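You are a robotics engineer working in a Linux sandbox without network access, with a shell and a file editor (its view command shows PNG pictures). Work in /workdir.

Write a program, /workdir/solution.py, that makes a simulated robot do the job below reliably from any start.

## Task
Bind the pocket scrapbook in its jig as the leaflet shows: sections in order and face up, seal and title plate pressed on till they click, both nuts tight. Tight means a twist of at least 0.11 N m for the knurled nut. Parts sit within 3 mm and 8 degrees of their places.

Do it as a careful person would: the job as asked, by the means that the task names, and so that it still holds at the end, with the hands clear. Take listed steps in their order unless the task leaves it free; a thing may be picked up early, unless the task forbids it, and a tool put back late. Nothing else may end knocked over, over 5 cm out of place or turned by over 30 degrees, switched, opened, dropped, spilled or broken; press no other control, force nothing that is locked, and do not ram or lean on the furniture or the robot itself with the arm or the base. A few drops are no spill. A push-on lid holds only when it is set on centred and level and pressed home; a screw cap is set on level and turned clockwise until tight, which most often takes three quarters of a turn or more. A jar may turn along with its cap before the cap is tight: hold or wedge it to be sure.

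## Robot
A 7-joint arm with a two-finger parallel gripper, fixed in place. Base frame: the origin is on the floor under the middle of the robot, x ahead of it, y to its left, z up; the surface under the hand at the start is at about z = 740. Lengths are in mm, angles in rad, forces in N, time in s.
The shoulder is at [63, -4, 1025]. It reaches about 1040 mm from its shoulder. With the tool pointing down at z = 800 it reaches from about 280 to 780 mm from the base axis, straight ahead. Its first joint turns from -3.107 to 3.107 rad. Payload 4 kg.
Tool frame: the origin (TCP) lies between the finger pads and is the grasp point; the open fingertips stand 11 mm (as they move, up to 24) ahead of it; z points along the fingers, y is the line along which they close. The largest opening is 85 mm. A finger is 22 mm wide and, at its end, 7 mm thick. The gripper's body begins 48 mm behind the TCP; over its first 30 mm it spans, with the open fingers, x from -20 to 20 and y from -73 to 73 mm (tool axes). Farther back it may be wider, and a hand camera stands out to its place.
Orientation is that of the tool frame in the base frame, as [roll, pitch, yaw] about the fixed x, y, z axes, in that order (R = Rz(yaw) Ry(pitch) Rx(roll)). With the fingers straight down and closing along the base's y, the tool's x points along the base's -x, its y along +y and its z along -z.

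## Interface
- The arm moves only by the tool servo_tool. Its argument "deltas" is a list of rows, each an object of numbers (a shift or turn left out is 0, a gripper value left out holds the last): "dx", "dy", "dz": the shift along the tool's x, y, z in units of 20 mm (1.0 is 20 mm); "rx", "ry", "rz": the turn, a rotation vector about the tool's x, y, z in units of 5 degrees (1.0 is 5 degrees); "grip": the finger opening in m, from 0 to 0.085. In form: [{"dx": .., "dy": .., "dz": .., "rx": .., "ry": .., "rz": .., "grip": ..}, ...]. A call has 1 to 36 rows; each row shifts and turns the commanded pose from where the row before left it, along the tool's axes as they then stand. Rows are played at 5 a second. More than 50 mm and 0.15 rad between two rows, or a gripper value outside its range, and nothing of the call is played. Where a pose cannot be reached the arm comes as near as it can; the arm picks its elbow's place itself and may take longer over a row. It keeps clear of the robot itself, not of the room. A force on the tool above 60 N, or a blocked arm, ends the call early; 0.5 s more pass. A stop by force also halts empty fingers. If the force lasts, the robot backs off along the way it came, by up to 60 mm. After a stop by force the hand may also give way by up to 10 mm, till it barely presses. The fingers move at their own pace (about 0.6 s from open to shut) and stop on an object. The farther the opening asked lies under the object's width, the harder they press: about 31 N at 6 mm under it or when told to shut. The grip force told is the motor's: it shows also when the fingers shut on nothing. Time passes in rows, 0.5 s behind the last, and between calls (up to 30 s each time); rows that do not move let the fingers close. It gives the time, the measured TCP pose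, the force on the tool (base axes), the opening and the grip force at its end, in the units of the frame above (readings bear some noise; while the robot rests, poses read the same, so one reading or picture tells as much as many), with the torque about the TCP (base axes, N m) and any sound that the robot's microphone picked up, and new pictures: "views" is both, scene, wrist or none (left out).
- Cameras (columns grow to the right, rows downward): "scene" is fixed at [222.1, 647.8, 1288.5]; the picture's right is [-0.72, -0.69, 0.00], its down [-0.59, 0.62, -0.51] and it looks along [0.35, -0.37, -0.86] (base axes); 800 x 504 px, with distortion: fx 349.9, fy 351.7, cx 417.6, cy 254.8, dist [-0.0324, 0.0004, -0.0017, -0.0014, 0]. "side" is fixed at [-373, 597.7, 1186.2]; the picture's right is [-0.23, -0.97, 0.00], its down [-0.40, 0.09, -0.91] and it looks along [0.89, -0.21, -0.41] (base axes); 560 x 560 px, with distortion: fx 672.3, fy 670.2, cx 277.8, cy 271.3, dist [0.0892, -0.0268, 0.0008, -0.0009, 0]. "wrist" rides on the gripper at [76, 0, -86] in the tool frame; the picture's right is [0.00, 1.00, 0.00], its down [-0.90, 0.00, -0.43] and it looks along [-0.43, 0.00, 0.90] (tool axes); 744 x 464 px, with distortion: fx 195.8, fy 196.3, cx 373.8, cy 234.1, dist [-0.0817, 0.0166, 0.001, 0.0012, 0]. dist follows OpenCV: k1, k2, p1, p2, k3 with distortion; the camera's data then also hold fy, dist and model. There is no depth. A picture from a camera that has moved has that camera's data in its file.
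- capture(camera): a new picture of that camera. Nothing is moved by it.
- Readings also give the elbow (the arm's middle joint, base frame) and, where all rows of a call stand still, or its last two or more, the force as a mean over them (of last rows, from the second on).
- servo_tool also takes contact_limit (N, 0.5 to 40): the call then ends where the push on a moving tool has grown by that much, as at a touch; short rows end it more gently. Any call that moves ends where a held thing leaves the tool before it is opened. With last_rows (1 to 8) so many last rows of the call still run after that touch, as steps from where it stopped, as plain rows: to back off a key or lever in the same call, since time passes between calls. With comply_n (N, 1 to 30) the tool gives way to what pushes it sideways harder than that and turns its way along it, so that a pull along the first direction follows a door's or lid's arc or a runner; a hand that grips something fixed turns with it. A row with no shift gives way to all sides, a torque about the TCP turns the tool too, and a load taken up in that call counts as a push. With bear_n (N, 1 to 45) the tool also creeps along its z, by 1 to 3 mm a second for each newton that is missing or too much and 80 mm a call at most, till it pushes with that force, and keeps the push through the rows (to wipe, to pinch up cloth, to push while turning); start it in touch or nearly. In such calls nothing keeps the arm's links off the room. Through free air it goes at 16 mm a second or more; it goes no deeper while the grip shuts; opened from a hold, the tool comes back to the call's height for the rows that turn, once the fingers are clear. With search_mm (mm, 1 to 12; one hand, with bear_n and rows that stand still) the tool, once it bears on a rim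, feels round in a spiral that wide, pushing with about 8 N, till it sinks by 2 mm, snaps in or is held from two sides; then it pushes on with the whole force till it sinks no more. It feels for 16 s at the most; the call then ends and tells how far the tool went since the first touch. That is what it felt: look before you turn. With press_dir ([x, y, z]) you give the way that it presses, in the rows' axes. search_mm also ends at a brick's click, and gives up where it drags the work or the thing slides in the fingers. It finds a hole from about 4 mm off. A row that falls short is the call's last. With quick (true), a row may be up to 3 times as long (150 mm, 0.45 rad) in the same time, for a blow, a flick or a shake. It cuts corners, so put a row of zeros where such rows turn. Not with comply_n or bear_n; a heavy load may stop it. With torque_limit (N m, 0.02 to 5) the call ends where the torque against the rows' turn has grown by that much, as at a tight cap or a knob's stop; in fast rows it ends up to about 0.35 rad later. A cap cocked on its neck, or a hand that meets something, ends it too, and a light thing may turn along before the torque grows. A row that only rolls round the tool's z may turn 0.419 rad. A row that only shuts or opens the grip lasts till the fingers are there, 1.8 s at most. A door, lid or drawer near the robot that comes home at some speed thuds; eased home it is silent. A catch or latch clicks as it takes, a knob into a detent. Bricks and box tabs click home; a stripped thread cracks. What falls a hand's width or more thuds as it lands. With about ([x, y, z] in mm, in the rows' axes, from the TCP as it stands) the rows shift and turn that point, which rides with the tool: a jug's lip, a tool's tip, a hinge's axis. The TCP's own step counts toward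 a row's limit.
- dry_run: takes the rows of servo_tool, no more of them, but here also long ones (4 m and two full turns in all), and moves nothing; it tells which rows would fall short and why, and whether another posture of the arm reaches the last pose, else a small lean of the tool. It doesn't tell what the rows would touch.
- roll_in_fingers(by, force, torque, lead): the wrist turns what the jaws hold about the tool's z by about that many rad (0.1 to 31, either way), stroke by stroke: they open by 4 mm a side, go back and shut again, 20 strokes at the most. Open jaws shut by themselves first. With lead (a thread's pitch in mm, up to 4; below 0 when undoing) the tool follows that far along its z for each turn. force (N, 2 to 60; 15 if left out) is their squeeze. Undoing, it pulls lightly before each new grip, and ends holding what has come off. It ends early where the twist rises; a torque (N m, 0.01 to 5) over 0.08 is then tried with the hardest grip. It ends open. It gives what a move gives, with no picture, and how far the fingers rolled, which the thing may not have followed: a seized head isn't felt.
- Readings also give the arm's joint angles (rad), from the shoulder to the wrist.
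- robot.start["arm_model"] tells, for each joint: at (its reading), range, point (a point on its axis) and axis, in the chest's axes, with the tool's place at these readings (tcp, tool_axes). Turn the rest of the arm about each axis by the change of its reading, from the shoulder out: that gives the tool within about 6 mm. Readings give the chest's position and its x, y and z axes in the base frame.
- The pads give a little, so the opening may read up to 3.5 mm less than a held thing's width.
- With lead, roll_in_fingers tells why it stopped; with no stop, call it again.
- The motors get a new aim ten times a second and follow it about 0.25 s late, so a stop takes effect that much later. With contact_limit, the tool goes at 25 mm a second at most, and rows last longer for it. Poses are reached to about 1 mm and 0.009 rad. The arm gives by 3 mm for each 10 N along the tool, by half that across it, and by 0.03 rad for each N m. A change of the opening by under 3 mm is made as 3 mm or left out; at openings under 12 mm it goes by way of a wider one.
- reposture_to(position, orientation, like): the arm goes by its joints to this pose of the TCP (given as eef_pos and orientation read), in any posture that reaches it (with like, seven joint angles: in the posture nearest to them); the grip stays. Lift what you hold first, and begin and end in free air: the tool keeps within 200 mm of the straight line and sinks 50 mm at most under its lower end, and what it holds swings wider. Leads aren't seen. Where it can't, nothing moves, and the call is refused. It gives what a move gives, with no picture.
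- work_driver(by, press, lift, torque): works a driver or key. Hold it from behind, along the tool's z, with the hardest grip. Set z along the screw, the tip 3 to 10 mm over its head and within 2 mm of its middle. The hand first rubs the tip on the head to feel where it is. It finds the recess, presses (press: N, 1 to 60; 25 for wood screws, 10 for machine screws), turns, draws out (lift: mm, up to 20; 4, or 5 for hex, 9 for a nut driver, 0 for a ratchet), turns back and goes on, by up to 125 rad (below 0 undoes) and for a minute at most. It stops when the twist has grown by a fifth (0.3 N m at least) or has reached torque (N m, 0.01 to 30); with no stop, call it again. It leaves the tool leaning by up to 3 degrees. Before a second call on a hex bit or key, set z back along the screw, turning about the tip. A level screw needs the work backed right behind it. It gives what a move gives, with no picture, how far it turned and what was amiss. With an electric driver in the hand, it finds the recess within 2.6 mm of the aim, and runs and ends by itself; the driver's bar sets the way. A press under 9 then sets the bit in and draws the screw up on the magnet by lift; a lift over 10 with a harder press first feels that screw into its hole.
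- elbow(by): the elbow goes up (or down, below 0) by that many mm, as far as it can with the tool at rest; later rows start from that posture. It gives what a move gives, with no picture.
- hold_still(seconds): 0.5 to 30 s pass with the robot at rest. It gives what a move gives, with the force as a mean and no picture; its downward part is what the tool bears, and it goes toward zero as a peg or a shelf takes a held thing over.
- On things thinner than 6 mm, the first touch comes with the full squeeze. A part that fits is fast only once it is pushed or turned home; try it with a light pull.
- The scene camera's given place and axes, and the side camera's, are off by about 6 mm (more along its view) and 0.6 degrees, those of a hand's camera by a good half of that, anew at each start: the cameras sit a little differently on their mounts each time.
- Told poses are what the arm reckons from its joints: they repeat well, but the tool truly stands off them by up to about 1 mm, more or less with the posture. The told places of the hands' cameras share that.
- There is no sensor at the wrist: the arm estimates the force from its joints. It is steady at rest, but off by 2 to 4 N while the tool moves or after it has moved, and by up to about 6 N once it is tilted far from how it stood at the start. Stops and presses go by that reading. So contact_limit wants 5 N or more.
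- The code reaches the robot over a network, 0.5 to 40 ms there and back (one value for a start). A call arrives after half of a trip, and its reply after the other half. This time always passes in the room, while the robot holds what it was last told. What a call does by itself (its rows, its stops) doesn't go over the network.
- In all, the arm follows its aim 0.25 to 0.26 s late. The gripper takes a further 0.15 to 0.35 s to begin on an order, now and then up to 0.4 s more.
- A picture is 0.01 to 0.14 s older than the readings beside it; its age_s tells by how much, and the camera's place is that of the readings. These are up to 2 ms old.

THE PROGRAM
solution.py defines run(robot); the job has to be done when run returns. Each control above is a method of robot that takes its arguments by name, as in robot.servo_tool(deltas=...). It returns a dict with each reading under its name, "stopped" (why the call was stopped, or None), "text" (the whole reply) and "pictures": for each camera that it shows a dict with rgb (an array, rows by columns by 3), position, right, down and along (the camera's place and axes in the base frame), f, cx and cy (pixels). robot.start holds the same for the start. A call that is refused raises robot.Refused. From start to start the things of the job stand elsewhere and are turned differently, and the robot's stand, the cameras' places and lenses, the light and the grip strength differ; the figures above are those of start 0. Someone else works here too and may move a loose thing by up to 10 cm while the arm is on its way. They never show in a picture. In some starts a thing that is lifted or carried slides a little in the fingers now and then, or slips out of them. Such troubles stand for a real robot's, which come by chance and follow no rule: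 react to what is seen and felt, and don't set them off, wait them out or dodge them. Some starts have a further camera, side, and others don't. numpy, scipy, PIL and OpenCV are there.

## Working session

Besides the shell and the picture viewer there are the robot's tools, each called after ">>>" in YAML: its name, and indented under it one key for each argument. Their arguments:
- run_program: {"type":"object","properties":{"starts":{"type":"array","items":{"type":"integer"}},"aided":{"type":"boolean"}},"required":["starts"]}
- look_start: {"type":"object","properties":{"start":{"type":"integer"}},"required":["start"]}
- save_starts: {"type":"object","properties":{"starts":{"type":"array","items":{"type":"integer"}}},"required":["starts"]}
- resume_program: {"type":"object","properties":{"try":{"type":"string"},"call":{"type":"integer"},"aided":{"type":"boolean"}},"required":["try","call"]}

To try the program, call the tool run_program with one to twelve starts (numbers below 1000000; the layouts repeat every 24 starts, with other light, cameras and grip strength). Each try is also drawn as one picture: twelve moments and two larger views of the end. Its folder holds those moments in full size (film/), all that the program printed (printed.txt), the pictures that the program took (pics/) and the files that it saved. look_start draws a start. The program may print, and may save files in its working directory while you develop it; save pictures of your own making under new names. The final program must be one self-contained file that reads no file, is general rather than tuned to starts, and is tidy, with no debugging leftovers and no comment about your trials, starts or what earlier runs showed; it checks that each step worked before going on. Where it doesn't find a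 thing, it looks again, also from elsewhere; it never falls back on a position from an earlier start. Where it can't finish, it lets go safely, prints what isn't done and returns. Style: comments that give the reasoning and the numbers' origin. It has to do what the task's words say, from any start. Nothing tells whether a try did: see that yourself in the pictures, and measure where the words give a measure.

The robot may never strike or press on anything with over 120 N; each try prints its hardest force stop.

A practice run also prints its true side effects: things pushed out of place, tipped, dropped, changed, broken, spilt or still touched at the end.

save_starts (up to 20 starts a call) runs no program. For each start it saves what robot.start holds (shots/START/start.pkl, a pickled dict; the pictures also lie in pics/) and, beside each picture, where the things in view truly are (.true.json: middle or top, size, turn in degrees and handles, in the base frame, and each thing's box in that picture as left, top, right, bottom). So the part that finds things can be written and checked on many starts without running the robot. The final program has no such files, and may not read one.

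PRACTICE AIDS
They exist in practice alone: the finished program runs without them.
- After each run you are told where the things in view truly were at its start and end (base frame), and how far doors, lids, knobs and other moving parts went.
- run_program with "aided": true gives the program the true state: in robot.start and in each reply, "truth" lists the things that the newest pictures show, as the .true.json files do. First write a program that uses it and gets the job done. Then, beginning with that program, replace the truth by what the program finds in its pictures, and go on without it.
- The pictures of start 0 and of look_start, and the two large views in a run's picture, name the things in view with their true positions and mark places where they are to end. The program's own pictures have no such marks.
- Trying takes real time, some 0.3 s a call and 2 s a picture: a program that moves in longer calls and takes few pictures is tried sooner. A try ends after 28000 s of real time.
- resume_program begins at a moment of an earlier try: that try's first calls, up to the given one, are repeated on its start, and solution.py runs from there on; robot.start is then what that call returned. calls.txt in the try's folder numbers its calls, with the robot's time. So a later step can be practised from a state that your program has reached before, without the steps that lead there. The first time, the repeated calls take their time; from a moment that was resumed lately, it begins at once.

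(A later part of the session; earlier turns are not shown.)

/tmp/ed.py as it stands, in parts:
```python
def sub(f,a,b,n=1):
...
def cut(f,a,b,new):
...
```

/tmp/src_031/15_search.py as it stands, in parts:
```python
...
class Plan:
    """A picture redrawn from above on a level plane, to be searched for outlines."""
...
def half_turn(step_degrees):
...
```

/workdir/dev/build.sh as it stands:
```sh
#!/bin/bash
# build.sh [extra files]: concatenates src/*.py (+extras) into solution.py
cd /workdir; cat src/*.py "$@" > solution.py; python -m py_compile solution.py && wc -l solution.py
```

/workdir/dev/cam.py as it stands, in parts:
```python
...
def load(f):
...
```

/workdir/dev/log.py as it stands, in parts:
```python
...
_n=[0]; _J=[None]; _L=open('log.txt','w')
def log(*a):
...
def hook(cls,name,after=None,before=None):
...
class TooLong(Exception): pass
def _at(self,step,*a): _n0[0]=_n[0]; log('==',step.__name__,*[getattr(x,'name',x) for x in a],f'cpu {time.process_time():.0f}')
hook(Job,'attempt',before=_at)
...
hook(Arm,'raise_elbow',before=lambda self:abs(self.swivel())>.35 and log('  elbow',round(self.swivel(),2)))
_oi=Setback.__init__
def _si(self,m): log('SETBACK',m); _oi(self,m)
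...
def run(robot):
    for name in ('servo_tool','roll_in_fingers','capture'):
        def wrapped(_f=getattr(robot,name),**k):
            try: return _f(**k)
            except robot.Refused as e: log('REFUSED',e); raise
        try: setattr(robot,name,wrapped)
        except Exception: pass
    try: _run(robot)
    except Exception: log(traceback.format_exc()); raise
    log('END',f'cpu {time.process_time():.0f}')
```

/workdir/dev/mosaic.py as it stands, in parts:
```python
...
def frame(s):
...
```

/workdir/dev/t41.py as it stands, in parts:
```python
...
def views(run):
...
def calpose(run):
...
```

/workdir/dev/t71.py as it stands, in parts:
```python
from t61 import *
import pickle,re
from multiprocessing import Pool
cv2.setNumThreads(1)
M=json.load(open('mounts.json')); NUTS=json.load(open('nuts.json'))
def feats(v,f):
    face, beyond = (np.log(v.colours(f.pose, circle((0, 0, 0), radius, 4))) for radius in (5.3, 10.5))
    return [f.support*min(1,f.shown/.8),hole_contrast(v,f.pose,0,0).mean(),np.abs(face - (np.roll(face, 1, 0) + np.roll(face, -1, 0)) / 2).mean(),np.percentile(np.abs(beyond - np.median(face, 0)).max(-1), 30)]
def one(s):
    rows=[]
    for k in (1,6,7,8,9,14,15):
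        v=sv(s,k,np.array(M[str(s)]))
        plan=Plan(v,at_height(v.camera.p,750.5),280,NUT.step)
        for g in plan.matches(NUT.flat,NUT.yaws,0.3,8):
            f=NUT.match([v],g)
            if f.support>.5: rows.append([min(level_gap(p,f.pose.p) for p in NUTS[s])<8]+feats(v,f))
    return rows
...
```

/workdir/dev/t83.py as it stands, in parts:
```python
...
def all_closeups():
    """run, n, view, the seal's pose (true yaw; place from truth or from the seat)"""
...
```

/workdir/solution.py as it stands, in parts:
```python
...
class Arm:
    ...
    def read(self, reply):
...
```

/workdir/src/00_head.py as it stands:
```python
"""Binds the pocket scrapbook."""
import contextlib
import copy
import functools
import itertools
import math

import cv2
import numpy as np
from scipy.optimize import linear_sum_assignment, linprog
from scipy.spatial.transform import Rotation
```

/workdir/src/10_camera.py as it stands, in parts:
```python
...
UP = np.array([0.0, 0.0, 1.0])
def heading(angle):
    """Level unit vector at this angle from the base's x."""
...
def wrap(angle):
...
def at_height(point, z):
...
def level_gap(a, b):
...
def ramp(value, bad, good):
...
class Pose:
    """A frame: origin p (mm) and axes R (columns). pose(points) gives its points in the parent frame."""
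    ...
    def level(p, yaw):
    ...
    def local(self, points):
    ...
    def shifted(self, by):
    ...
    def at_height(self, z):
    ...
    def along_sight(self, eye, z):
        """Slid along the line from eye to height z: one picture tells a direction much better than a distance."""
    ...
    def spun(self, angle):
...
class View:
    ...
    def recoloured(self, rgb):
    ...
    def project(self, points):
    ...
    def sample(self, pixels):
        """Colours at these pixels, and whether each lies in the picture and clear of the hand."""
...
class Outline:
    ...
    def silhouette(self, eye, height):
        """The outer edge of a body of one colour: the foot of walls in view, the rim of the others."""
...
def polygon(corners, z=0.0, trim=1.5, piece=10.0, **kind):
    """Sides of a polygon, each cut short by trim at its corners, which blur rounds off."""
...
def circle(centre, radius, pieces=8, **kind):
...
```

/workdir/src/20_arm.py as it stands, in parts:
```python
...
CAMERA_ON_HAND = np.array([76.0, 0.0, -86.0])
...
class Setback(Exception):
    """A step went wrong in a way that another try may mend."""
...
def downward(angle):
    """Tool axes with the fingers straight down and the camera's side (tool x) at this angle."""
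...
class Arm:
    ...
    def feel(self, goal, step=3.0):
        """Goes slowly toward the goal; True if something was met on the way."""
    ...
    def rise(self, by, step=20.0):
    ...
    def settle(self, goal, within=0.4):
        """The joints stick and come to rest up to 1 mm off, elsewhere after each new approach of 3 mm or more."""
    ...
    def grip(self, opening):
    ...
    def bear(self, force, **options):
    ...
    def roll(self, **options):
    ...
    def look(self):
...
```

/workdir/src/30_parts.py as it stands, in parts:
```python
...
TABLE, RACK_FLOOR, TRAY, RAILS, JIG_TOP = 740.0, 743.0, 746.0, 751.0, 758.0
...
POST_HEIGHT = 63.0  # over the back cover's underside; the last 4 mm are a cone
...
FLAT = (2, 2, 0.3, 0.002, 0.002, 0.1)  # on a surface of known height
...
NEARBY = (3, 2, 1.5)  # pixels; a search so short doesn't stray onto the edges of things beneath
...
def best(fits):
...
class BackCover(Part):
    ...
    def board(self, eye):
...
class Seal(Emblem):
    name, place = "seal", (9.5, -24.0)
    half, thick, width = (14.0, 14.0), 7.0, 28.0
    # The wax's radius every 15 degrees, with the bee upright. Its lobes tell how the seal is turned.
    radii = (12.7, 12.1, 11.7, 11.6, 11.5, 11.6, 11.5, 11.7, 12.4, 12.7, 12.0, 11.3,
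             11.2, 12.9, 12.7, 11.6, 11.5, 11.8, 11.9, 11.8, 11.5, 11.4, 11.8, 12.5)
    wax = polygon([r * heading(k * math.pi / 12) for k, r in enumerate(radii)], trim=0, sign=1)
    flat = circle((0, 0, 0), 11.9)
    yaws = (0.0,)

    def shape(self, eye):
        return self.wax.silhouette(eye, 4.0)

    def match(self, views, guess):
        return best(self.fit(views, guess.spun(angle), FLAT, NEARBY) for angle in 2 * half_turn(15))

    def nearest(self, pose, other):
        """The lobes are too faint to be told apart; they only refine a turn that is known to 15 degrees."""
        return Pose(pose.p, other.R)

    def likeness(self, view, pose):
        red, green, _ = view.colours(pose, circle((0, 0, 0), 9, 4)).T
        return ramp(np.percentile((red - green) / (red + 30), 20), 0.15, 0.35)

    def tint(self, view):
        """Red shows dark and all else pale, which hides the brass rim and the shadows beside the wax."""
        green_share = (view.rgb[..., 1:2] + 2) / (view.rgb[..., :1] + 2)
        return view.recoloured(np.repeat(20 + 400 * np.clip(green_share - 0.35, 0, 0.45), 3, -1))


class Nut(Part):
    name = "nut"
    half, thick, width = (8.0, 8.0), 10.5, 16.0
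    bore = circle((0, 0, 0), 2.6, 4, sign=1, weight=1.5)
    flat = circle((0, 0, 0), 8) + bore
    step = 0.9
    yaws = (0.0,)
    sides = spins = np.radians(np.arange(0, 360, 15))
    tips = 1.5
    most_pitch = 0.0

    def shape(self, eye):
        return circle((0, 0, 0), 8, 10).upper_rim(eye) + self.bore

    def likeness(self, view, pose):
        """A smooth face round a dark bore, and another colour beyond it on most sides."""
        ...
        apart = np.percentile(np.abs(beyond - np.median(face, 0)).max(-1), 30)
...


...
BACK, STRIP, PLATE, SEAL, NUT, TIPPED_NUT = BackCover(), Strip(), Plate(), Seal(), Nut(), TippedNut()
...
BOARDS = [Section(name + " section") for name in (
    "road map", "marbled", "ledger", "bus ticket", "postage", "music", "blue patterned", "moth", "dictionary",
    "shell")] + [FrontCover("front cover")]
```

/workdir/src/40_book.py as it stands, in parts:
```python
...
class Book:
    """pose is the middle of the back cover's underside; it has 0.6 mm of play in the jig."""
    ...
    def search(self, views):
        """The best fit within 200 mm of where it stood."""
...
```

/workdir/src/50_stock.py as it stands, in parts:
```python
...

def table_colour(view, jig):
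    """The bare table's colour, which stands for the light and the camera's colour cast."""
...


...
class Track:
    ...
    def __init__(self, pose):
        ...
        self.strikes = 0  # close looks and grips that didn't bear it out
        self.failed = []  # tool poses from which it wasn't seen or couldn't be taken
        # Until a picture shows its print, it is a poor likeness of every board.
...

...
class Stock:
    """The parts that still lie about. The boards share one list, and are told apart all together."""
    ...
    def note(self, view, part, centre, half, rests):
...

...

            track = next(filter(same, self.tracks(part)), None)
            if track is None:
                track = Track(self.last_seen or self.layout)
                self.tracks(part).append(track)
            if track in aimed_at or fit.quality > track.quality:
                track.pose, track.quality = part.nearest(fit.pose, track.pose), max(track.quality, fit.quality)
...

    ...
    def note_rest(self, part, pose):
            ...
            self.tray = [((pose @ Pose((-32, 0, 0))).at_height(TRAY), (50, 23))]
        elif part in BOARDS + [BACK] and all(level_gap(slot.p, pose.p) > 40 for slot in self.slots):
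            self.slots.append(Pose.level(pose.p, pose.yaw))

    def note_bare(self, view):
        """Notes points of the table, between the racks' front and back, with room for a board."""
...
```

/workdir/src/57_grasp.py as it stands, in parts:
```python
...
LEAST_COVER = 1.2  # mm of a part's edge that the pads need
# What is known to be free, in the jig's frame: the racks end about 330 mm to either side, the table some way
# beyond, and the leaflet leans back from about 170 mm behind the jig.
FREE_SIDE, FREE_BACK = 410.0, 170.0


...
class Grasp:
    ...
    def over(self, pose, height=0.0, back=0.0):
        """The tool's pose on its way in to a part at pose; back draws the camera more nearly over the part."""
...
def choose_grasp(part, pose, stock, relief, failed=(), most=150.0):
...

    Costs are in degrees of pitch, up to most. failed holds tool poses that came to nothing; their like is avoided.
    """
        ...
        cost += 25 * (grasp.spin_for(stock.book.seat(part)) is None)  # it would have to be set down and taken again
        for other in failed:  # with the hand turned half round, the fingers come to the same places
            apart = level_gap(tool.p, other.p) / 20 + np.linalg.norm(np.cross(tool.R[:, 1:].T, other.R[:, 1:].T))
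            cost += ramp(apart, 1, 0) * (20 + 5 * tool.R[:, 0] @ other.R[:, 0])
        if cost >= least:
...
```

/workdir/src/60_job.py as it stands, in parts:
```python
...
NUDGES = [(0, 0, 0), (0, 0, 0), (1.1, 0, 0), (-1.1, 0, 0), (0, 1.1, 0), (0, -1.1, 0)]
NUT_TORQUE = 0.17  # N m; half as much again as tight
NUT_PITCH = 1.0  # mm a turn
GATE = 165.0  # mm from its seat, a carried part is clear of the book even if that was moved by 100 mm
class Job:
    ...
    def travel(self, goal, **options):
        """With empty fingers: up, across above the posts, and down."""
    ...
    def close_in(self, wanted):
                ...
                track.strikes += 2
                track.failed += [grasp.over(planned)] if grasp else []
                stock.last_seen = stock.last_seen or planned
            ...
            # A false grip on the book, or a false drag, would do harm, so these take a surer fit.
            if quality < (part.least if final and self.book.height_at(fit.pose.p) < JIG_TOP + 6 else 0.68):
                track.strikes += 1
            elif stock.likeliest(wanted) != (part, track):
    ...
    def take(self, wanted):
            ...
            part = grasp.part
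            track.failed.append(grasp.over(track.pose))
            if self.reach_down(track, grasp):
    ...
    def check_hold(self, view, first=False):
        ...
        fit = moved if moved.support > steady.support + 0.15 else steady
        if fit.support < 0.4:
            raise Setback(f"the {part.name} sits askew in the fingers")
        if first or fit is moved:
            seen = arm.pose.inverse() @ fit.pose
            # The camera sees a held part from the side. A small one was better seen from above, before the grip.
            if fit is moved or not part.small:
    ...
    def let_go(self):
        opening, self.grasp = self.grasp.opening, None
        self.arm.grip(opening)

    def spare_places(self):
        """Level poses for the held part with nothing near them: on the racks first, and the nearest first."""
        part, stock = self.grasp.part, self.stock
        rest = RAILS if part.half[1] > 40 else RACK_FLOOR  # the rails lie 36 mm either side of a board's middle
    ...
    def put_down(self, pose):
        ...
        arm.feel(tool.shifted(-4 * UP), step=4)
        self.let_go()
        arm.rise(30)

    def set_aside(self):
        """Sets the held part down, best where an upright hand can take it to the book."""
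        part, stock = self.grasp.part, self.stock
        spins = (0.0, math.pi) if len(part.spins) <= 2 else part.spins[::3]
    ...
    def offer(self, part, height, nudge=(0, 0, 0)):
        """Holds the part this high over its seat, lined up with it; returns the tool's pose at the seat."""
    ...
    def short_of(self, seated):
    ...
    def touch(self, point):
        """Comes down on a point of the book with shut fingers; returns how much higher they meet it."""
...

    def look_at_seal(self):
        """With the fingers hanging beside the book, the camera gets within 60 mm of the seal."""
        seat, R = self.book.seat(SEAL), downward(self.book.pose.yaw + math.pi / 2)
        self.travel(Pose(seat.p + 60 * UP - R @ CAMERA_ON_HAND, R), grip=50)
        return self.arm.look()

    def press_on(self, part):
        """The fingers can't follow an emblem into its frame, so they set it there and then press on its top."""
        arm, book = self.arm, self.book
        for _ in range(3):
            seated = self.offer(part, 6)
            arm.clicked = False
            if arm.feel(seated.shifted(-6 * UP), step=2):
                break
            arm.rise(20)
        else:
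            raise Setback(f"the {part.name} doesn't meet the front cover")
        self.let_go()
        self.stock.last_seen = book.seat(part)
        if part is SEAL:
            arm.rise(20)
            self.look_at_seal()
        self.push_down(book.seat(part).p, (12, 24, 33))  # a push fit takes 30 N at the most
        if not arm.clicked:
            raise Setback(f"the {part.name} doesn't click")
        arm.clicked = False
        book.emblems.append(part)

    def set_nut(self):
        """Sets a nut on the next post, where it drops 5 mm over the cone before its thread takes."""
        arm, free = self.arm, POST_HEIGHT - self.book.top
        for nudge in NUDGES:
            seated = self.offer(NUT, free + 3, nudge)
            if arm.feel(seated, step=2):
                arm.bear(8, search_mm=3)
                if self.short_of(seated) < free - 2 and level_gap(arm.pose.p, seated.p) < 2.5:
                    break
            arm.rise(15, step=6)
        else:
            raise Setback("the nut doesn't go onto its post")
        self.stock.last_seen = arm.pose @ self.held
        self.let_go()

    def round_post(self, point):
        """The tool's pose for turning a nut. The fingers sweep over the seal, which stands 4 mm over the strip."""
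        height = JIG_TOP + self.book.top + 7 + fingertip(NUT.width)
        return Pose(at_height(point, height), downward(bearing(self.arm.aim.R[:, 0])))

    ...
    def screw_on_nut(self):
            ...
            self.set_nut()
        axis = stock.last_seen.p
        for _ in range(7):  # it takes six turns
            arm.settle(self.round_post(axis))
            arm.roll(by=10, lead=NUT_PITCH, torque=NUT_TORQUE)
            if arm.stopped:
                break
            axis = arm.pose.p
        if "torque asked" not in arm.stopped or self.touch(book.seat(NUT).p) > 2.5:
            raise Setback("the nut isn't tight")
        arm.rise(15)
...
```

```bash
cd /workdir/dev; cat > t88.py <<'E'
from t83 import *
C=[c for c in all_closeups()]
def mk(kb,lo,hi,c=2):
    def tint(view):
        r,g,b=np.moveaxis(view.rgb,-1,0); sh=((1+kb)*g-kb*b+c)/(r+c)
        return view.recoloured(np.repeat(20+180*np.clip((sh[...,None]-lo)/(hi-lo),0,1),3,-1))
    return tint
ang=2*half_turn(1); ways=np.array([heading(a) for a in ang]); rs=np.arange(9.5,15,0.05)
def radii(t,p):
    for _ in range(4):
        c=t.sample(t.project(p(ways[:,None]*rs[:,None])))[0][...,0]
        r=rs[np.gradient(cv2.GaussianBlur(c,(0,0),sigmaX=4,sigmaY=1),axis=1).argmax(1)]
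        p=p@Pose(2*r@ways/len(r))
    return r,p
for name,tint in (('old',SEAL.tint),('new',mk(.5,.3,.6)),('n2',mk(.5,.3,.7))):
    R=[];D=[]
    for run,n,v,p in C:
        p=p.shifted(-1.5*UP); r,q=radii(tint(v),p.shifted(np.array([1.5,-1.,0]))); R.append(r); D.append(p.local(q.p)[:2])
    R=np.array(R); med=np.median(R-R.mean(1,keepdims=True),0); tab=np.round(med[::5]+R.mean(),1); known=np.interp(ang,ang[::5],tab,period=2*np.pi)
    print(name,tab.tolist(),'off',np.mean(D,0),np.std(D,0),'mean r',R.mean(1))
    for r in R:
        d=np.array([np.minimum(np.abs(np.roll(known-known.mean(),s)-(r-np.median(r))),.5).mean() for s in range(180)]); s=d.argmin(); far=np.abs((np.arange(180)-s+90)%180-90)>10
        print(((s+90)%180-90)*2,round(d.min(),2),round(d[far].min(),2),end=' | ')
    print()
E
python t88.py
```

```text
old [13.3, 13.2, 13.1, 12.9, 12.8, 12.7, 12.8, 12.7, 12.6, 12.6, 12.6, 12.8, 13.0, 13.2, 13.2, 12.8, 12.3, 12.0, 12.0, 12.8, 13.5, 13.6, 12.9, 12.6, 12.7, 12.8, 12.9, 12.9, 12.9, 12.9, 12.5, 12.2, 11.9, 12.1, 12.5, 12.9] off [-0.43  0.26] [0.88 0.71] mean r [12.26 12.66 12.83 12.63 12.61 12.56 12.63 12.78 12.93 12.81 13.17 12.82 12.79 12.95]
0 0.12 0.27 | 0 0.08 0.26 | -2 0.21 0.32 | -2 0.08 0.28 | 0 0.15 0.29 | 0 0.08 0.28 | 0 0.2 0.3 | 0 0.12 0.27 | 2 0.23 0.34 | 0 0.07 0.29 | -2 0.32 0.36 | 4 0.12 0.29 | 0 0.17 0.31 | 0 0.19 0.31 | 
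new [12.4, 12.4, 12.4, 12.3, 12.2, 12.3, 12.4, 12.4, 12.4, 12.4, 12.4, 12.7, 12.9, 11.7, 11.6, 11.5, 11.4, 11.2, 11.2, 11.4, 13.5, 13.5, 12.9, 12.6, 12.5, 12.5, 12.6, 12.5, 12.4, 12.1, 11.7, 11.4, 11.3, 11.4, 11.8, 12.1] off [0.04 0.26] [0.87 0.63] mean r [11.91 12.1  12.2  11.84 12.19 12.02 12.14 12.14 12.29 12.32 12.21 12.23 12.17 12.31]
0 0.29 0.31 | 0 0.15 0.32 | 0 0.13 0.31 | 14 0.36 0.36 | -2 0.18 0.29 | -2 0.15 0.28 | 2 0.3 0.34 | -4 0.24 0.3 | -2 0.2 0.31 | 0 0.16 0.31 | -2 0.21 0.3 | 2 0.16 0.29 | -2 0.2 0.31 | 0 0.17 0.3 | 
n2 [12.7, 12.8, 12.6, 12.5, 12.4, 12.4, 12.5, 12.5, 12.4, 12.4, 12.5, 12.7, 13.0, 12.9, 11.7, 11.5, 11.4, 11.3, 11.6, 11.4, 13.7, 13.6, 12.9, 12.7, 12.6, 12.6, 12.7, 12.6, 12.5, 12.3, 11.9, 11.6, 11.5, 11.7, 12.1, 12.4] off [-0.07  0.31] [0.81 0.65] mean r [12.06 12.25 12.43 12.24 12.5  12.17 12.43 12.23 12.45 12.45 12.4  12.36 12.36 12.51]
-2 0.23 0.28 | 0 0.16 0.33 | 0 0.19 0.32 | 0 0.15 0.32 | -4 0.24 0.3 | -4 0.21 0.3 | 0 0.22 0.31 | 2 0.3 0.31 | -4 0.22 0.31 | 0 0.14 0.31 | -4 0.21 0.29 | 0 0.22 0.31 | 0 0.21 0.32 | -2 0.2 0.32 | 
```

```bash
cd /workdir; cp -r src /tmp/src_032; cat /tmp/ed.py; cat > /tmp/e1.py <<'E'
import sys; sys.path.insert(0,'/tmp')
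from ed import *
P='/workdir/src/30_parts.py'
cut(P,"    # The wax's radius every 15 degrees","class Nut(Part):",'''    # The wax's radius every 10 degrees, with the bee upright. Its lobes tell how the seal is turned.
    radii = (13.3, 13.2, 13.1, 12.9, 12.8, 12.7, 12.8, 12.7, 12.6, 12.6, 12.6, 12.8, 13.0, 13.2, 13.2, 12.8, 12.3, 12.0,
             12.0, 12.8, 13.5, 13.6, 12.9, 12.6, 12.7, 12.8, 12.9, 12.9, 12.9, 12.9, 12.5, 12.2, 11.9, 12.1, 12.5, 12.9)
    # From afar, blur takes half a millimetre off it.
    wax = polygon([(r - 0.5) * heading(k * math.pi / 18) for k, r in enumerate(radii)], z=-1.5, trim=0, sign=1)
    flat = circle((0, 0, 0), 12.2)
    yaws = (0.0,)
    least = 0.42  # little else is so red

    def shape(self, eye):
        return self.wax.silhouette(eye, 1.0)

    def match(self, views, guess):
        return best(self.fit(views, guess.spun(angle), FLAT, NEARBY) for angle in 2 * half_turn(15))

    def nearest(self, pose, other):
        """From afar the lobes are too faint to correct the turn that was known."""
        return Pose(pose.p, other.R)

    def locate(self, views, guess):
        fit = super().locate(views, self.match(views[:1], guess).pose)
        fit.pose = self.nearest(fit.pose, guess)
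        return fit

    def close_up(self, view, guess):
        """Its pose from a picture that is taken 60 mm over it and shows the lobes, to about 2 degrees."""
        angles, reaches = 2 * half_turn(1), np.arange(9.5, 15, 0.05)
        ways, pose = np.array([heading(angle) for angle in angles]), guess
        for _ in range(4):
            colours = view.sample(view.project(pose(ways[:, None] * reaches[:, None] - 1.5 * UP)))[0] + 2
            share = cv2.GaussianBlur(np.clip(colours[..., 1] / colours[..., 0], 0.35, 0.8), (0, 0), sigmaX=4, sigmaY=1)
            found = reaches[np.gradient(share, axis=1).argmax(1)]
            pose = pose @ Pose(2 * found @ ways / len(ways))
        lobes = np.interp(angles, angles[::5], self.radii - np.mean(self.radii), period=2 * math.pi)
        misfits = [np.minimum(np.abs(np.roll(lobes, k) + np.median(found) - found), 0.5).mean() for k in range(len(angles))]
        # A turn far from the guess has to fit clearly better.
        return pose.spun(angles[np.argmin(misfits + 0.03 * (np.abs(wrap(angles)) > 0.3))])

    def likeness(self, view, pose):
        red, green, _ = view.colours(pose, circle((0, 0, 0), 9, 4)).T
        return ramp(np.percentile((red - green) / (red + 30), 20), 0.15, 0.35)

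    def tint(self, view):
        """Red shows dark and all else pale. Brass in shade is nearly as red as the wax, but has less blue in it."""
        share = (view.rgb @ (0, 1.5, -0.5) + 2) / (view.rgb[..., 0] + 2)
        return view.recoloured(np.repeat(20 + 600 * np.clip(share[..., None] - 0.3, 0, 0.3), 3, -1))


''')
J='/workdir/src/60_job.py'
sub(J,"else 0.68):\n","else part.least + 0.18):\n")
sub(J,'''        if fit.support < 0.4:
            raise Setback(f"the {part.name} sits askew in the fingers")
''','''        if fit.support < 0.4:
            if part.small:  # the fingers shade it, and it can't be far off while they hold it
                return False
            raise Setback(f"the {part.name} sits askew in the fingers")
''')
cut(J,"    def look_at_seal(self):","    def press_on(self, part):",'''    def look_at_seal(self):
        """The pose of the seal in its frame. With the fingers hanging beside the book, the camera gets near it."""
        seat, R = self.book.seat(SEAL), downward(self.book.pose.yaw + math.pi / 2)
        self.travel(Pose(seat.p + 60 * UP - R @ CAMERA_ON_HAND, R), grip=50)
        view = self.arm.look()
        if SEAL.likeness(view, seat) < 0.5:
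            raise Setback("the seal doesn't lie face up in its frame")
        return SEAL.close_up(view, seat)

    def align_seal(self, grasp):
        """Takes the seal again where it lies askew, and turns it by strokes that keep the fingers off the posts."""
        arm, seat = self.arm, self.book.seat(SEAL)
        for _ in range(4):
            pose = self.look_at_seal()
            error = wrap(pose.yaw - seat.yaw)
            if abs(error) < math.radians(4.5) and level_gap(pose.p, seat.p) < 2.2:
                return
            strokes = math.ceil(abs(error) / math.radians(55)) or 1
            for point in [pose.p] + [seat.p] * (strokes - 1):
                # Higher than before, so that the jaws close on the seal and not on the frame.
                start, end = (grasp.over(Pose.level(p, seat.yaw + way * error / strokes / 2), 3)
                              for p, way in ((point, 1), (seat.p, -1)))
                self.travel(start.shifted(12 * UP), grip=grasp.opening)
                arm.feel(start)
                arm.grip(SEAL.width - 10)
                arm.rise(4)
                arm.settle(end.shifted(4 * UP))
                arm.feel(end, step=2)
                arm.grip(grasp.opening)
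        raise Setback("the seal doesn't stay upright in its frame")

''')
sub(J,'''        self.let_go()
        self.stock.last_seen = book.seat(part)
        if part is SEAL:
            arm.rise(20)
            self.look_at_seal()
''','''        grasp = self.grasp
        self.let_go()
        self.stock.last_seen = book.seat(part)
        if part is SEAL:
            self.align_seal(grasp)
''')
cut(J,"    def set_nut(self):","    def round_post(self, point):",'''    def set_nut(self):
        """Sets a nut on the next post, where it drops 5 mm over the cone before its thread takes.

        Once it has dropped it is not lifted again, for it would take the light book along.
        """
        arm, free = self.arm, POST_HEIGHT - self.book.top
        seated = self.offer(NUT, free + 3)
        for nudge in NUT_NUDGES:
            if not arm.feel(seated.shifted(seated.R @ nudge + 2 * UP), step=2):
                raise Setback("the nut meets no post")
            arm.bear(8)
            if self.short_of(seated) < free - 3:
                self.stock.last_seen = arm.pose @ self.held
                self.let_go()
                return
            arm.rise(3)
        raise Setback("the nut doesn't go onto its post")

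''')
sub(J,'''        for nudge in NUT_NUDGES:
            if not arm.feel(seated.shifted(seated.R @ nudge + 2 * UP), step=2):
''','''        for nudge in NUT_NUDGES:
            tool = seated.shifted(seated.R @ nudge)
            arm.settle(tool.shifted((free + 3) * UP))
            if not arm.feel(tool, step=2) or self.short_of(seated) < 2:
''')
sub(J,"seated = self.offer(NUT, free + 3)\n","seated = self.offer(NUT, free + 6)\n")
sub(J,'''NUT_TORQUE =''','''# The same for a nut, in the tool's axes: along the jaws first, since they centre it across.
NUT_NUDGES = [0 * UP] + [mm * heading(math.radians(degrees)) for mm, turns in (
    (1.3, (0, 180, 90, 270)), (2.2, (0, 180, 45, 225, 135, 315, 90, 270))) for degrees in turns]
NUT_TORQUE =''')
sub(J,'''        axis = stock.last_seen.p
        for _ in range(7):  # it takes six turns
            arm.settle(self.round_post(axis))
            arm.roll(by=10, lead=NUT_PITCH, torque=NUT_TORQUE)
            if arm.stopped:
                break
            axis = arm.pose.p
        if "torque asked" not in arm.stopped or self.touch(book.seat(NUT).p) > 2.5:
''','''        post, felt = book.seat(NUT).p, stock.last_seen.p
        for _ in range(7):  # it takes six turns
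            arm.settle(self.round_post((post + felt) / 2))
            arm.roll(by=10, lead=NUT_PITCH, torque=NUT_TORQUE)
            if arm.stopped:
                break
            felt = arm.pose.p
        slipped_at = re.search(r"at about ([\\d.]+) N m", arm.stopped)
        twist = NUT_TORQUE if "torque asked" in arm.stopped else float(slipped_at[1]) if slipped_at else 0.0
        if twist < 1.2 * TIGHT or self.touch(post) > 2.5:
''')
sub(J,"NUT_TORQUE = 0.17  # N m; half as much again as tight\n","TIGHT = 0.11  # N m\nNUT_TORQUE = 1.55 * TIGHT\n")
sub('/workdir/src/00_head.py',"import math\n","import math\nimport re\n")

# failed grasps remember their opening
sub(J,"track.failed += [grasp.over(planned)] if grasp else []","track.failed += [(grasp.over(planned), grasp.opening)] if grasp else []")
sub(J,"track.failed.append(grasp.over(track.pose))","track.failed.append((grasp.over(track.pose), grasp.opening))")
G='/workdir/src/57_grasp.py'
sub(G,"failed holds tool poses that came to nothing; their like is avoided.","failed holds tool poses and openings that came to nothing.")
sub(G,'''        for other in failed:  # with the hand turned half round, the fingers come to the same places
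''','''        for other, opening in failed:  # with the hand turned half round, the fingers come to the same places
''')
sub(G,"            cost += ramp(apart, 1, 0) *","            cost += ramp(apart + abs(opening - grasp.opening) / 8, 1, 0) *")
S='/workdir/src/50_stock.py'
sub(S,"# tool poses from which it wasn't","# tool poses and openings with which it wasn't")

# slots
sub(S,'''        elif part in BOARDS + [BACK] and all(level_gap(slot.p, pose.p) > 40 for slot in self.slots):
            self.slots.append(Pose.level(pose.p, pose.yaw))
''','''        elif part in BOARDS:
            self.note_slot(Pose.level(pose.p, pose.yaw))

    def note_slot(self, pose):
        """A rack's slots lie 88 mm apart in two rows, so three of them tell where a fourth is."""
        if all(level_gap(slot.p, pose.p) > 40 for slot in self.slots):
            self.slots.append(pose)
            for corner, beside, behind in itertools.permutations(self.slots, 3):
                if abs(level_gap(corner.p, beside.p) - 88) + abs(level_gap(corner.p, behind.p) - 140) < 10:
                    self.note_slot(behind.shifted(beside.p - corner.p))
''')

# the leaflet
cut(S,"    def note_bare(self, view):",None,'''    def table_top(self, view, centre, half):
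        """Points at the table's height round centre, and how far (mm) each lies inside the bare table."""
        plan = Plan(view, at_height(centre, TABLE), half, 2.0)
        hue = np.log(cv2.GaussianBlur(np.maximum(plan.rgb, 0), (0, 0), 1.5) + 8) - np.log(self.table + 8)
        bare = plan.seen & (plan.steepness < 0.05) & (np.ptp(hue, axis=-1) < 0.2)
        room = plan.step * cv2.distanceTransform(np.pad(bare, 1).astype(np.uint8), cv2.DIST_L2, 5)[1:-1, 1:-1]
        # The leaflet and a wall are as plain as the table, but don't join up with what lies round the racks.
        patches = cv2.connectedComponents((room > 3).astype(np.uint8))[1]
        x, y, _ = np.moveaxis(self.layout.local(plan.points), -1, 0)
        return plan.points, room * np.isin(patches, patches[(room > 3) & (np.abs(x) < RACKS_END) & (y < FREE_BACK)])

    def note_bare(self, view):
        """Notes points of the table, between the racks' front and back, with room for a board."""
        points, room = (grid[::10, ::10] for grid in self.table_top(view, view.camera.p, 480))
        self.bare += [point for point in points[room > 64] if np.all(np.abs(self.layout.local(point)[:2]) < (560, 130))]

    def only_drawn(self, view, part, pose):
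        """Whether this is a drawing on the leaflet: so far back, a real part has the table round it."""
        if self.layout.local(pose.p)[1] < FREE_BACK:
            return False
        foot = pose.along_sight(view.camera.p, TABLE).p
        points, room = self.table_top(view, foot, 300)
        return (room[np.abs(np.linalg.norm(points - foot, axis=-1) - max(part.half) - 13) < 8] > 0).mean() < 0.2
''')
sub(S,'''            if track is None:
                track = Track''','''            if track is None:
                if self.only_drawn(view, part, fit.pose):
                    continue
                track = Track''')
sub(G,'''# What is known to be free, in the jig's frame: the racks end about 330 mm to either side, the table some way
# beyond, and the leaflet leans back from about 170 mm behind the jig.
FREE_SIDE, FREE_BACK = 410.0, 170.0
''','')
sub(S,'''def table_colour(view, jig):''','''# What is known to be free, in the jig's frame: the table goes on some way beyond the racks at either side, and
# the leaflet leans back from about 170 mm behind the jig.
RACKS_END, FREE_SIDE, FREE_BACK = 330.0, 410.0, 170.0


def table_colour(view, jig):''')
E
python /tmp/e1.py && bash dev/build.sh dev/log.py; grep -E "note nut|note tipped" runs/032_start162/log.txt | head -12 | cut -c1-250; cat dev/t61.py | head -20
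```

```text
def sub(f,a,b,n=1):
    f='/workdir/src/'+f; s=open(f).read(); assert s.count(a)>=1,(f,a); open(f,'w').write(s.replace(a,b) if n==0 else s.replace(a,b,n))
def cut(f,a,b,new):
    f='/workdir/src/'+f; s=open(f).read(); i=s.index(a); j=s.index(b,i+1) if b else len(s); open(f,'w').write(s[:i]+new+s[j:])
[668 c527 v174]   note nut [('(141.6,197.5,761.5 y45.0 t0.0)', 0.61), ('(109.5,242.4,761.5 y45.0 t0.0)', 0.6)]
[672 c530 v175]   note nut [('(168.3,235.4,761.5 y45.0 t0.0)', 0.66), ('(162.6,299.9,761.4 y45.0 t0.0)', 0.52), ('(149.5,224.3,761.5 y45.0 t0.0)', 0.5)]
[675 c532 v176]   note nut [('(167.3,233.8,761.5 y45.0 t0.0)', 0.76)]
[681 c537 v178]   note nut [('(185.8,230.9,761.5 y45.0 t0.0)', 0.64), ('(183.8,275.8,761.5 y45.0 t0.0)', 0.6), ('(83.1,354.9,761.5 y45.0 t0.0)', 0.51)]
[683 c539 v179]   note nut [('(154.9,265.2,761.6 y45.0 t0.0)', 0.65)]
[685 c541 v180]   note nut [('(181.7,272.2,761.6 y45.0 t0.0)', 0.69), ('(174.8,331.5,761.6 y45.0 t0.0)', 0.55), ('(154.9,232.0,761.6 y45.0 t0.0)', 0.52)]
[686 c543 v181]   note nut [('(172.3,273.8,761.6 y45.0 t0.0)', 0.68)]
[688 c545 v182]   note nut [('(176.3,273.1,761.6 y45.0 t0.0)', 0.69)]
[692 c548 v183]   note nut []
[700 c553 v184]   note nut [('(155.6,233.3,761.6 y45.0 t0.0)', 0.66)]
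[717 c567 v186]   note nut [('(188.6,256.2,760.8 y45.0 t0.0)', 0.67), ('(97.0,291.8,760.8 y45.0 t0.0)', 0.56)]
[719 c569 v187]   note nut [('(90.7,285.7,760.8 y45.0 t0.0)', 0.69), ('(176.6,262.9,760.8 y45.0 t0.0)', 0.59), ('(130.1,313.0,760.8 y45.0 t0.0)', 0.56)]
from t41 import *
def pick(run,n): return [f for f in views(run) if f'/v{n:03d}' in f][0]
def pics(run,ns,cols=3,scale=0.6,crop=None):
    ims=[]
    for n in ns:
        r,n=(run,n) if isinstance(n,int) else n
        im=cv2.imread(pick(r,n)+'.png')
        if crop: im=im[crop[1]:crop[3],crop[0]:crop[2]]
        im=cv2.resize(im,None,fx=scale,fy=scale,interpolation=cv2.INTER_CUBIC); cv2.putText(im,str(n),(5,18),0,0.6,(0,0,255),2); ims.append(im)
    while len(ims)%cols: ims.append(0*ims[0])
    cv2.imwrite('/workdir/view/a.png',np.vstack([np.hstack(ims[k:k+cols]) for k in range(0,len(ims),cols)]))
if __name__=='__main__':
    pics(sys.argv[1],[int(a) for a in sys.argv[2].split(',')],int(sys.argv[3]) if len(sys.argv)>3 else 3,float(sys.argv[4]) if len(sys.argv)>4 else .6,[int(a) for a in sys.argv[5].split(',')] if len(sys.argv)>5 else None)Traceback (most recent call last):
  File "/tmp/e1.py", line 4, in <module>
    cut(P,"    # The wax's radius every 15 degrees","class Nut(Part):",'''    # The wax's radius every 10 degrees, with the bee upright. Its lobes tell how the seal is turned.
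    ~~~^^^^^^^^^^^^^^^^^^^^^^^^^^^^^^^^^^^^^^^^^^^^^^^^^^^^^^^^^^^^^^^^^^^^^^^^^^^^^^^^^^^^^^^^^^^^^^^^^^^^^^^^^^^^^^^^^^^^^^^^^^^^^^^^^^^^^^^^^^^^^^^^^^^^^^^^^^^^^^^^^^^^^^^^
        radii = (13.3, 13.2, 13.1, 12.9, 12.8, 12.7, 12.8, 12.7, 12.6, 12.6, 12.6, 12.8, 13.0, 13.2, 13.2, 12.8, 12.3, 12.0,
        ^^^^^^^^^^^^^^^^^^^^^^^^^^^^^^^^^^^^^^^^^^^^^^^^^^^^^^^^^^^^^^^^^^^^^^^^^^^^^^^^^^^^^^^^^^^^^^^^^^^^^^^^^^^^^^^^^^^^
    ...<45 lines>...
    
    
    ''')
    ^^^^
  File "/tmp/ed.py", line 4, in cut
    f='/workdir/src/'+f; s=open(f).read(); i=s.index(a); j=s.index(b,i+1) if b else len(s); open(f,'w').write(s[:i]+new+s[j:])
                           ~~~~^^^
FileNotFoundError: [Errno 2] No such file or directory: '/workdir/src//workdir/src/30_parts.py'
```

```bash
cd /workdir; sed -i "s#'/workdir/src/#'#g" /tmp/e1.py; python /tmp/e1.py && bash dev/build.sh dev/log.py; cd dev; sed -n 1,30p t41.py | cut -c1-200; cat > t89.py <<'E'
from t61 import *
import os
res=[]
for r in sorted(glob.glob('/workdir/runs/0*_start*')):
    run=os.path.basename(r)
    if int(run[:3])<22 or not os.path.exists(r+'/data.jsonl'): continue
    try: lay,_=calpose(run)
    except Exception: continue
    n=0
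    for l in open(r+'/data.jsonl'):
        d=json.loads(l)
        if d['kind']=='note' and lay.local(d['p'])[1]>170 and n<14:
            part={p.name:p for p in (NUT,TIPPED_NUT,STRIP,SEAL,PLATE,BACK)}.get(d['part'],BOARDS[0])
            st=Stock(Book(lay),np.array(d['table'])); v=lv(r+'/'+d['view'],None); pose=Pose(d['p'],d['R']); n+=1
            foot=pose.along_sight(v.camera.p,TABLE).p; pts,room=st.table_top(v,foot,300)
            sh=(room[np.abs(np.linalg.norm(pts-foot,axis=-1)-max(part.half)-13)<8]>0).mean()
            res.append((run,f"{d['part'][:5]}{d['view'][1:4]}({lay.local(d['p'])[0]:.0f},{lay.local(d['p'])[1]:.0f}) {sh:.2f}"))
import itertools
for run,g in itertools.groupby(res,lambda x:x[0]): print(run,' '.join(x[1] for x in g))
E
python t89.py
```

```text
2422 solution.py
from t40 import *
import re
def views(run):
    return sorted(f[:-4] for f in glob.glob(f'/workdir/runs/{run}/v*.png'))
def steps(run):
    out=[]
    for l in open(f'/workdir/runs/{run}/log.txt'):
        m=re.match(r'\[(\d+) c(\d+) v(\d+)\] == (\w+) (.*?) ?cpu',l)
        if m: out.append((int(m[3]),m[4],m[5]))
    return out
def calpose(run):
    for l in open(f'/workdir/runs/{run}/log.txt'):
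        m=re.search(r'cal True \[(.*?)\] (\S+) \[(.*)\]',l)
        if m: return Pose.level([float(x) for x in m[1].split()],math.radians(float(m[2]))),m[3]
if __name__=='__main__':
  for s in map(int,sys.argv[1:]):
    run=f'023_start{s}'; lay,mt=calpose(run); print(run,lay.p,mt); t=tr(s%24); j=[v for k,v in t.items() if 'jig' in k][0]
    print('true jig',lay.local(tpose(j).p),j['yaw']-math.degrees(lay.yaw))
    st=steps(run); vs=views(run); names={b.name:b for b in BOARDS}
    book=Book(lay); book.layers=[BACK]; g=lay
    for (v0,kind,name),(v1,_,_) in zip(st,st[1:]):
        if name not in names: continue
        seg=vs[v0:v1]; gate=[f for f in seg if 'approach' in f]; vb=[f for f in seg if 'view_book' in f][-2:]
        def ff(fs,blank=False):
            V=[lv(f,None) for f in fs]
            f=book.fit(V,g); q=lay.inverse()@f.pose
            return f'{q.p[0]:5.1f},{q.p[1]:5.1f},{q.p[2]:5.1f} {math.degrees(q.yaw):5.1f} s{f.support:.2f}',f.pose
        a=ff(gate[-1:])[0]; book.layers.append(names[name]); b,p=ff(vb)
        print(f'{name[:6]:6s} gate {a} | top {ff(vb[:1])[0]} | side {ff(vb[1:])[0]} | both {b}')
        g=Pose.level(at_height(p.p,JIG_TOP),p.yaw)
023_start7 nut188(-249,221) 0.73 nut188(-237,216) 0.74 nut189(-248,221) 0.70
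024_start100 ledge095(19,182) 0.46 ledge101(18,182) 0.53 ledge122(19,182) 0.46 ledge148(16,187) 0.50 ledge149(15,183) 0.48
024_start101 brass134(71,171) 0.75 nut143(-156,193) 0.87 nut150(-156,193) 0.88 nut153(-156,193) 0.46 nut155(-155,193) 0.49 nut158(-156,193) 0.88 nut162(-156,193) 0.88 nut166(-156,193) 0.87 tippe171(51,177) 0.37 tippe172(46,179) 0.15 nut187(-156,193) 0.48 nut190(-156,193) 0.87 nut193(-156,193) 0.48 nut195(-155,193) 0.47
024_start96 nut159(-112,212) 0.00 tippe192(-562,213) 0.00 tippe194(-560,214) 0.00 nut201(-39,219) 0.00 tippe220(-562,212) 0.00 tippe247(-632,203) 0.00 tippe251(-560,217) 0.00 tippe251(-559,224) 0.00 tippe253(-618,216) 0.00 tippe253(-558,214) 0.00 tippe253(-558,221) 0.00 tippe255(-560,211) 0.00 tippe255(-560,219) 0.00 tippe280(-560,204) 0.00
031_start120 nut670(36,239) 0.00
031_start124 marbl096(14,180) 0.47 marbl117(16,174) 0.53 marbl118(19,182) 0.45
031_start125 music298(58,227) 0.25 music410(72,187) 0.55 music510(72,187) 0.54 music642(70,186) 0.54 brass888(71,171) 0.78 nut104(-155,193) 0.87 nut105(-156,193) 0.72
031_start126 nut352(-208,175) 0.84 nut353(-208,173) 0.72
031_start127 nut680(-248,220) 0.81 nut681(-248,220) 0.63
032_start151 nut157(-249,221) 0.81 nut158(-249,220) 0.72
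032_start158 brass162(255,199) 0.40
032_start162 nut173(142,198) 0.07 nut173(110,242) 0.00 nut174(168,235) 0.00 nut174(163,300) 0.00 nut174(150,224) 0.00 nut175(167,234) 0.00 nut177(186,231) 0.00 nut177(184,276) 0.00 nut177(83,355) 0.00 nut178(155,265) 0.00 nut179(182,272) 0.00 nut179(175,332) 0.00 nut179(155,232) 0.14 nut180(172,274) 0.00
```

```bash
cd /workdir; python - <<'E'
import sys; sys.path.insert(0,'/tmp')
from ed import *
sub('50_stock.py',".mean() < 0.2\n",".mean() < 0.25\n")
s=open('dev/log.py').read()
s=s.replace("def _at(self,step,*a): _n0[0]=_n[0]; log(","""import pickle
_PARTS={p.name:p for p in [v for v in list(globals().values()) if isinstance(v,Part)]+BOARDS}
class _Pk(pickle.Pickler):
    def persistent_id(self,o): return o.name if isinstance(o,Part) else 'ROBOT' if o is _J[0].arm.robot else 'REPLY' if o is _J[0].arm.reply else 'VIEWS' if o is _J[0].book_views else None
def _dump(job):
    with open(f'state{job.arm.calls}.pkl','wb') as f: _Pk(f).dump(job)
def _load(path,robot):
    class U(pickle.Unpickler):
        def persistent_load(self,n): return robot if n=='ROBOT' else robot.start if n=='REPLY' else [] if n=='VIEWS' else _PARTS[n]
        def find_class(self,m,n): return globals()[n] if n in('Job','Arm','Book','Stock','Track','Pose','Grasp') else super().find_class(m,n)
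    return U(open(path,'rb')).load()
def _at(self,step,*a):
    try: _dump(self)
    except Exception as e: log('nodump',e)
    _n0[0]=_n[0]; log(""")
s=s.replace("    except Exception: log(traceback.format_exc()); raise\n","    except TooLong: log('TOO LONG'); print('too long')\n    except Exception: log(traceback.format_exc()); print('EXCEPTION')\n")
s=s.replace("_oi=Setback.__init__","hook(Job,'look_at_seal',lambda r,self:log('  SEAL close-up',P(r,self.book.seat(SEAL))))\n_oi=Setback.__init__")
open('dev/log.py','w').write(s)
E
bash dev/build.sh dev/log.py; cd /tmp && python - <<'E'
import importlib.util,sys,os
os.makedirs('/tmp/tt',exist_ok=True); os.chdir('/tmp/tt')
spec=importlib.util.spec_from_file_location('solution','/workdir/solution.py'); m=importlib.util.module_from_spec(spec); spec.loader.exec_module(m); print('ok')
E
head -3 /workdir/runs/032_start165/calls.txt; tail -2 /workdir/runs/032_start165/calls.txt; tail -2 /workdir/runs/032_start165/log.txt
```

```text
2438 solution.py
ok
1 0.1 s capture
2 6.0 s reposture_to
3 12.8 s servo_tool
837 1490.4 s elbow
838 1491.7 s servo_tool
[1489 c836 v233]   elbow 0.39
[1492 c838 v233] END cpu 91
```

```bash
cd /workdir; python - <<'E'
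s=open('dev/log.py').read()
s=s.replace("def persistent_id(self,o): return o.name if","def persistent_id(self,o): return 'C:'+o.__name__ if isinstance(o,type) and globals().get(o.__name__) is o else o.name if")
s=s.replace("def persistent_load(self,n): return robot if","def persistent_load(self,n): return globals()[n[2:]] if n[:2]=='C:' else robot if")
s=s.replace("        def find_class(self,m,n): return globals()[n] if n in('Job','Arm','Book','Stock','Track','Pose','Grasp') else super().find_class(m,n)\n","")
open('dev/log.py','w').write(s)
E
bash dev/build.sh dev/log.py; df -h /workdir | tail -1
```

```text
2437 solution.py
/dev/vda        252G   13G   69G  16% /
```

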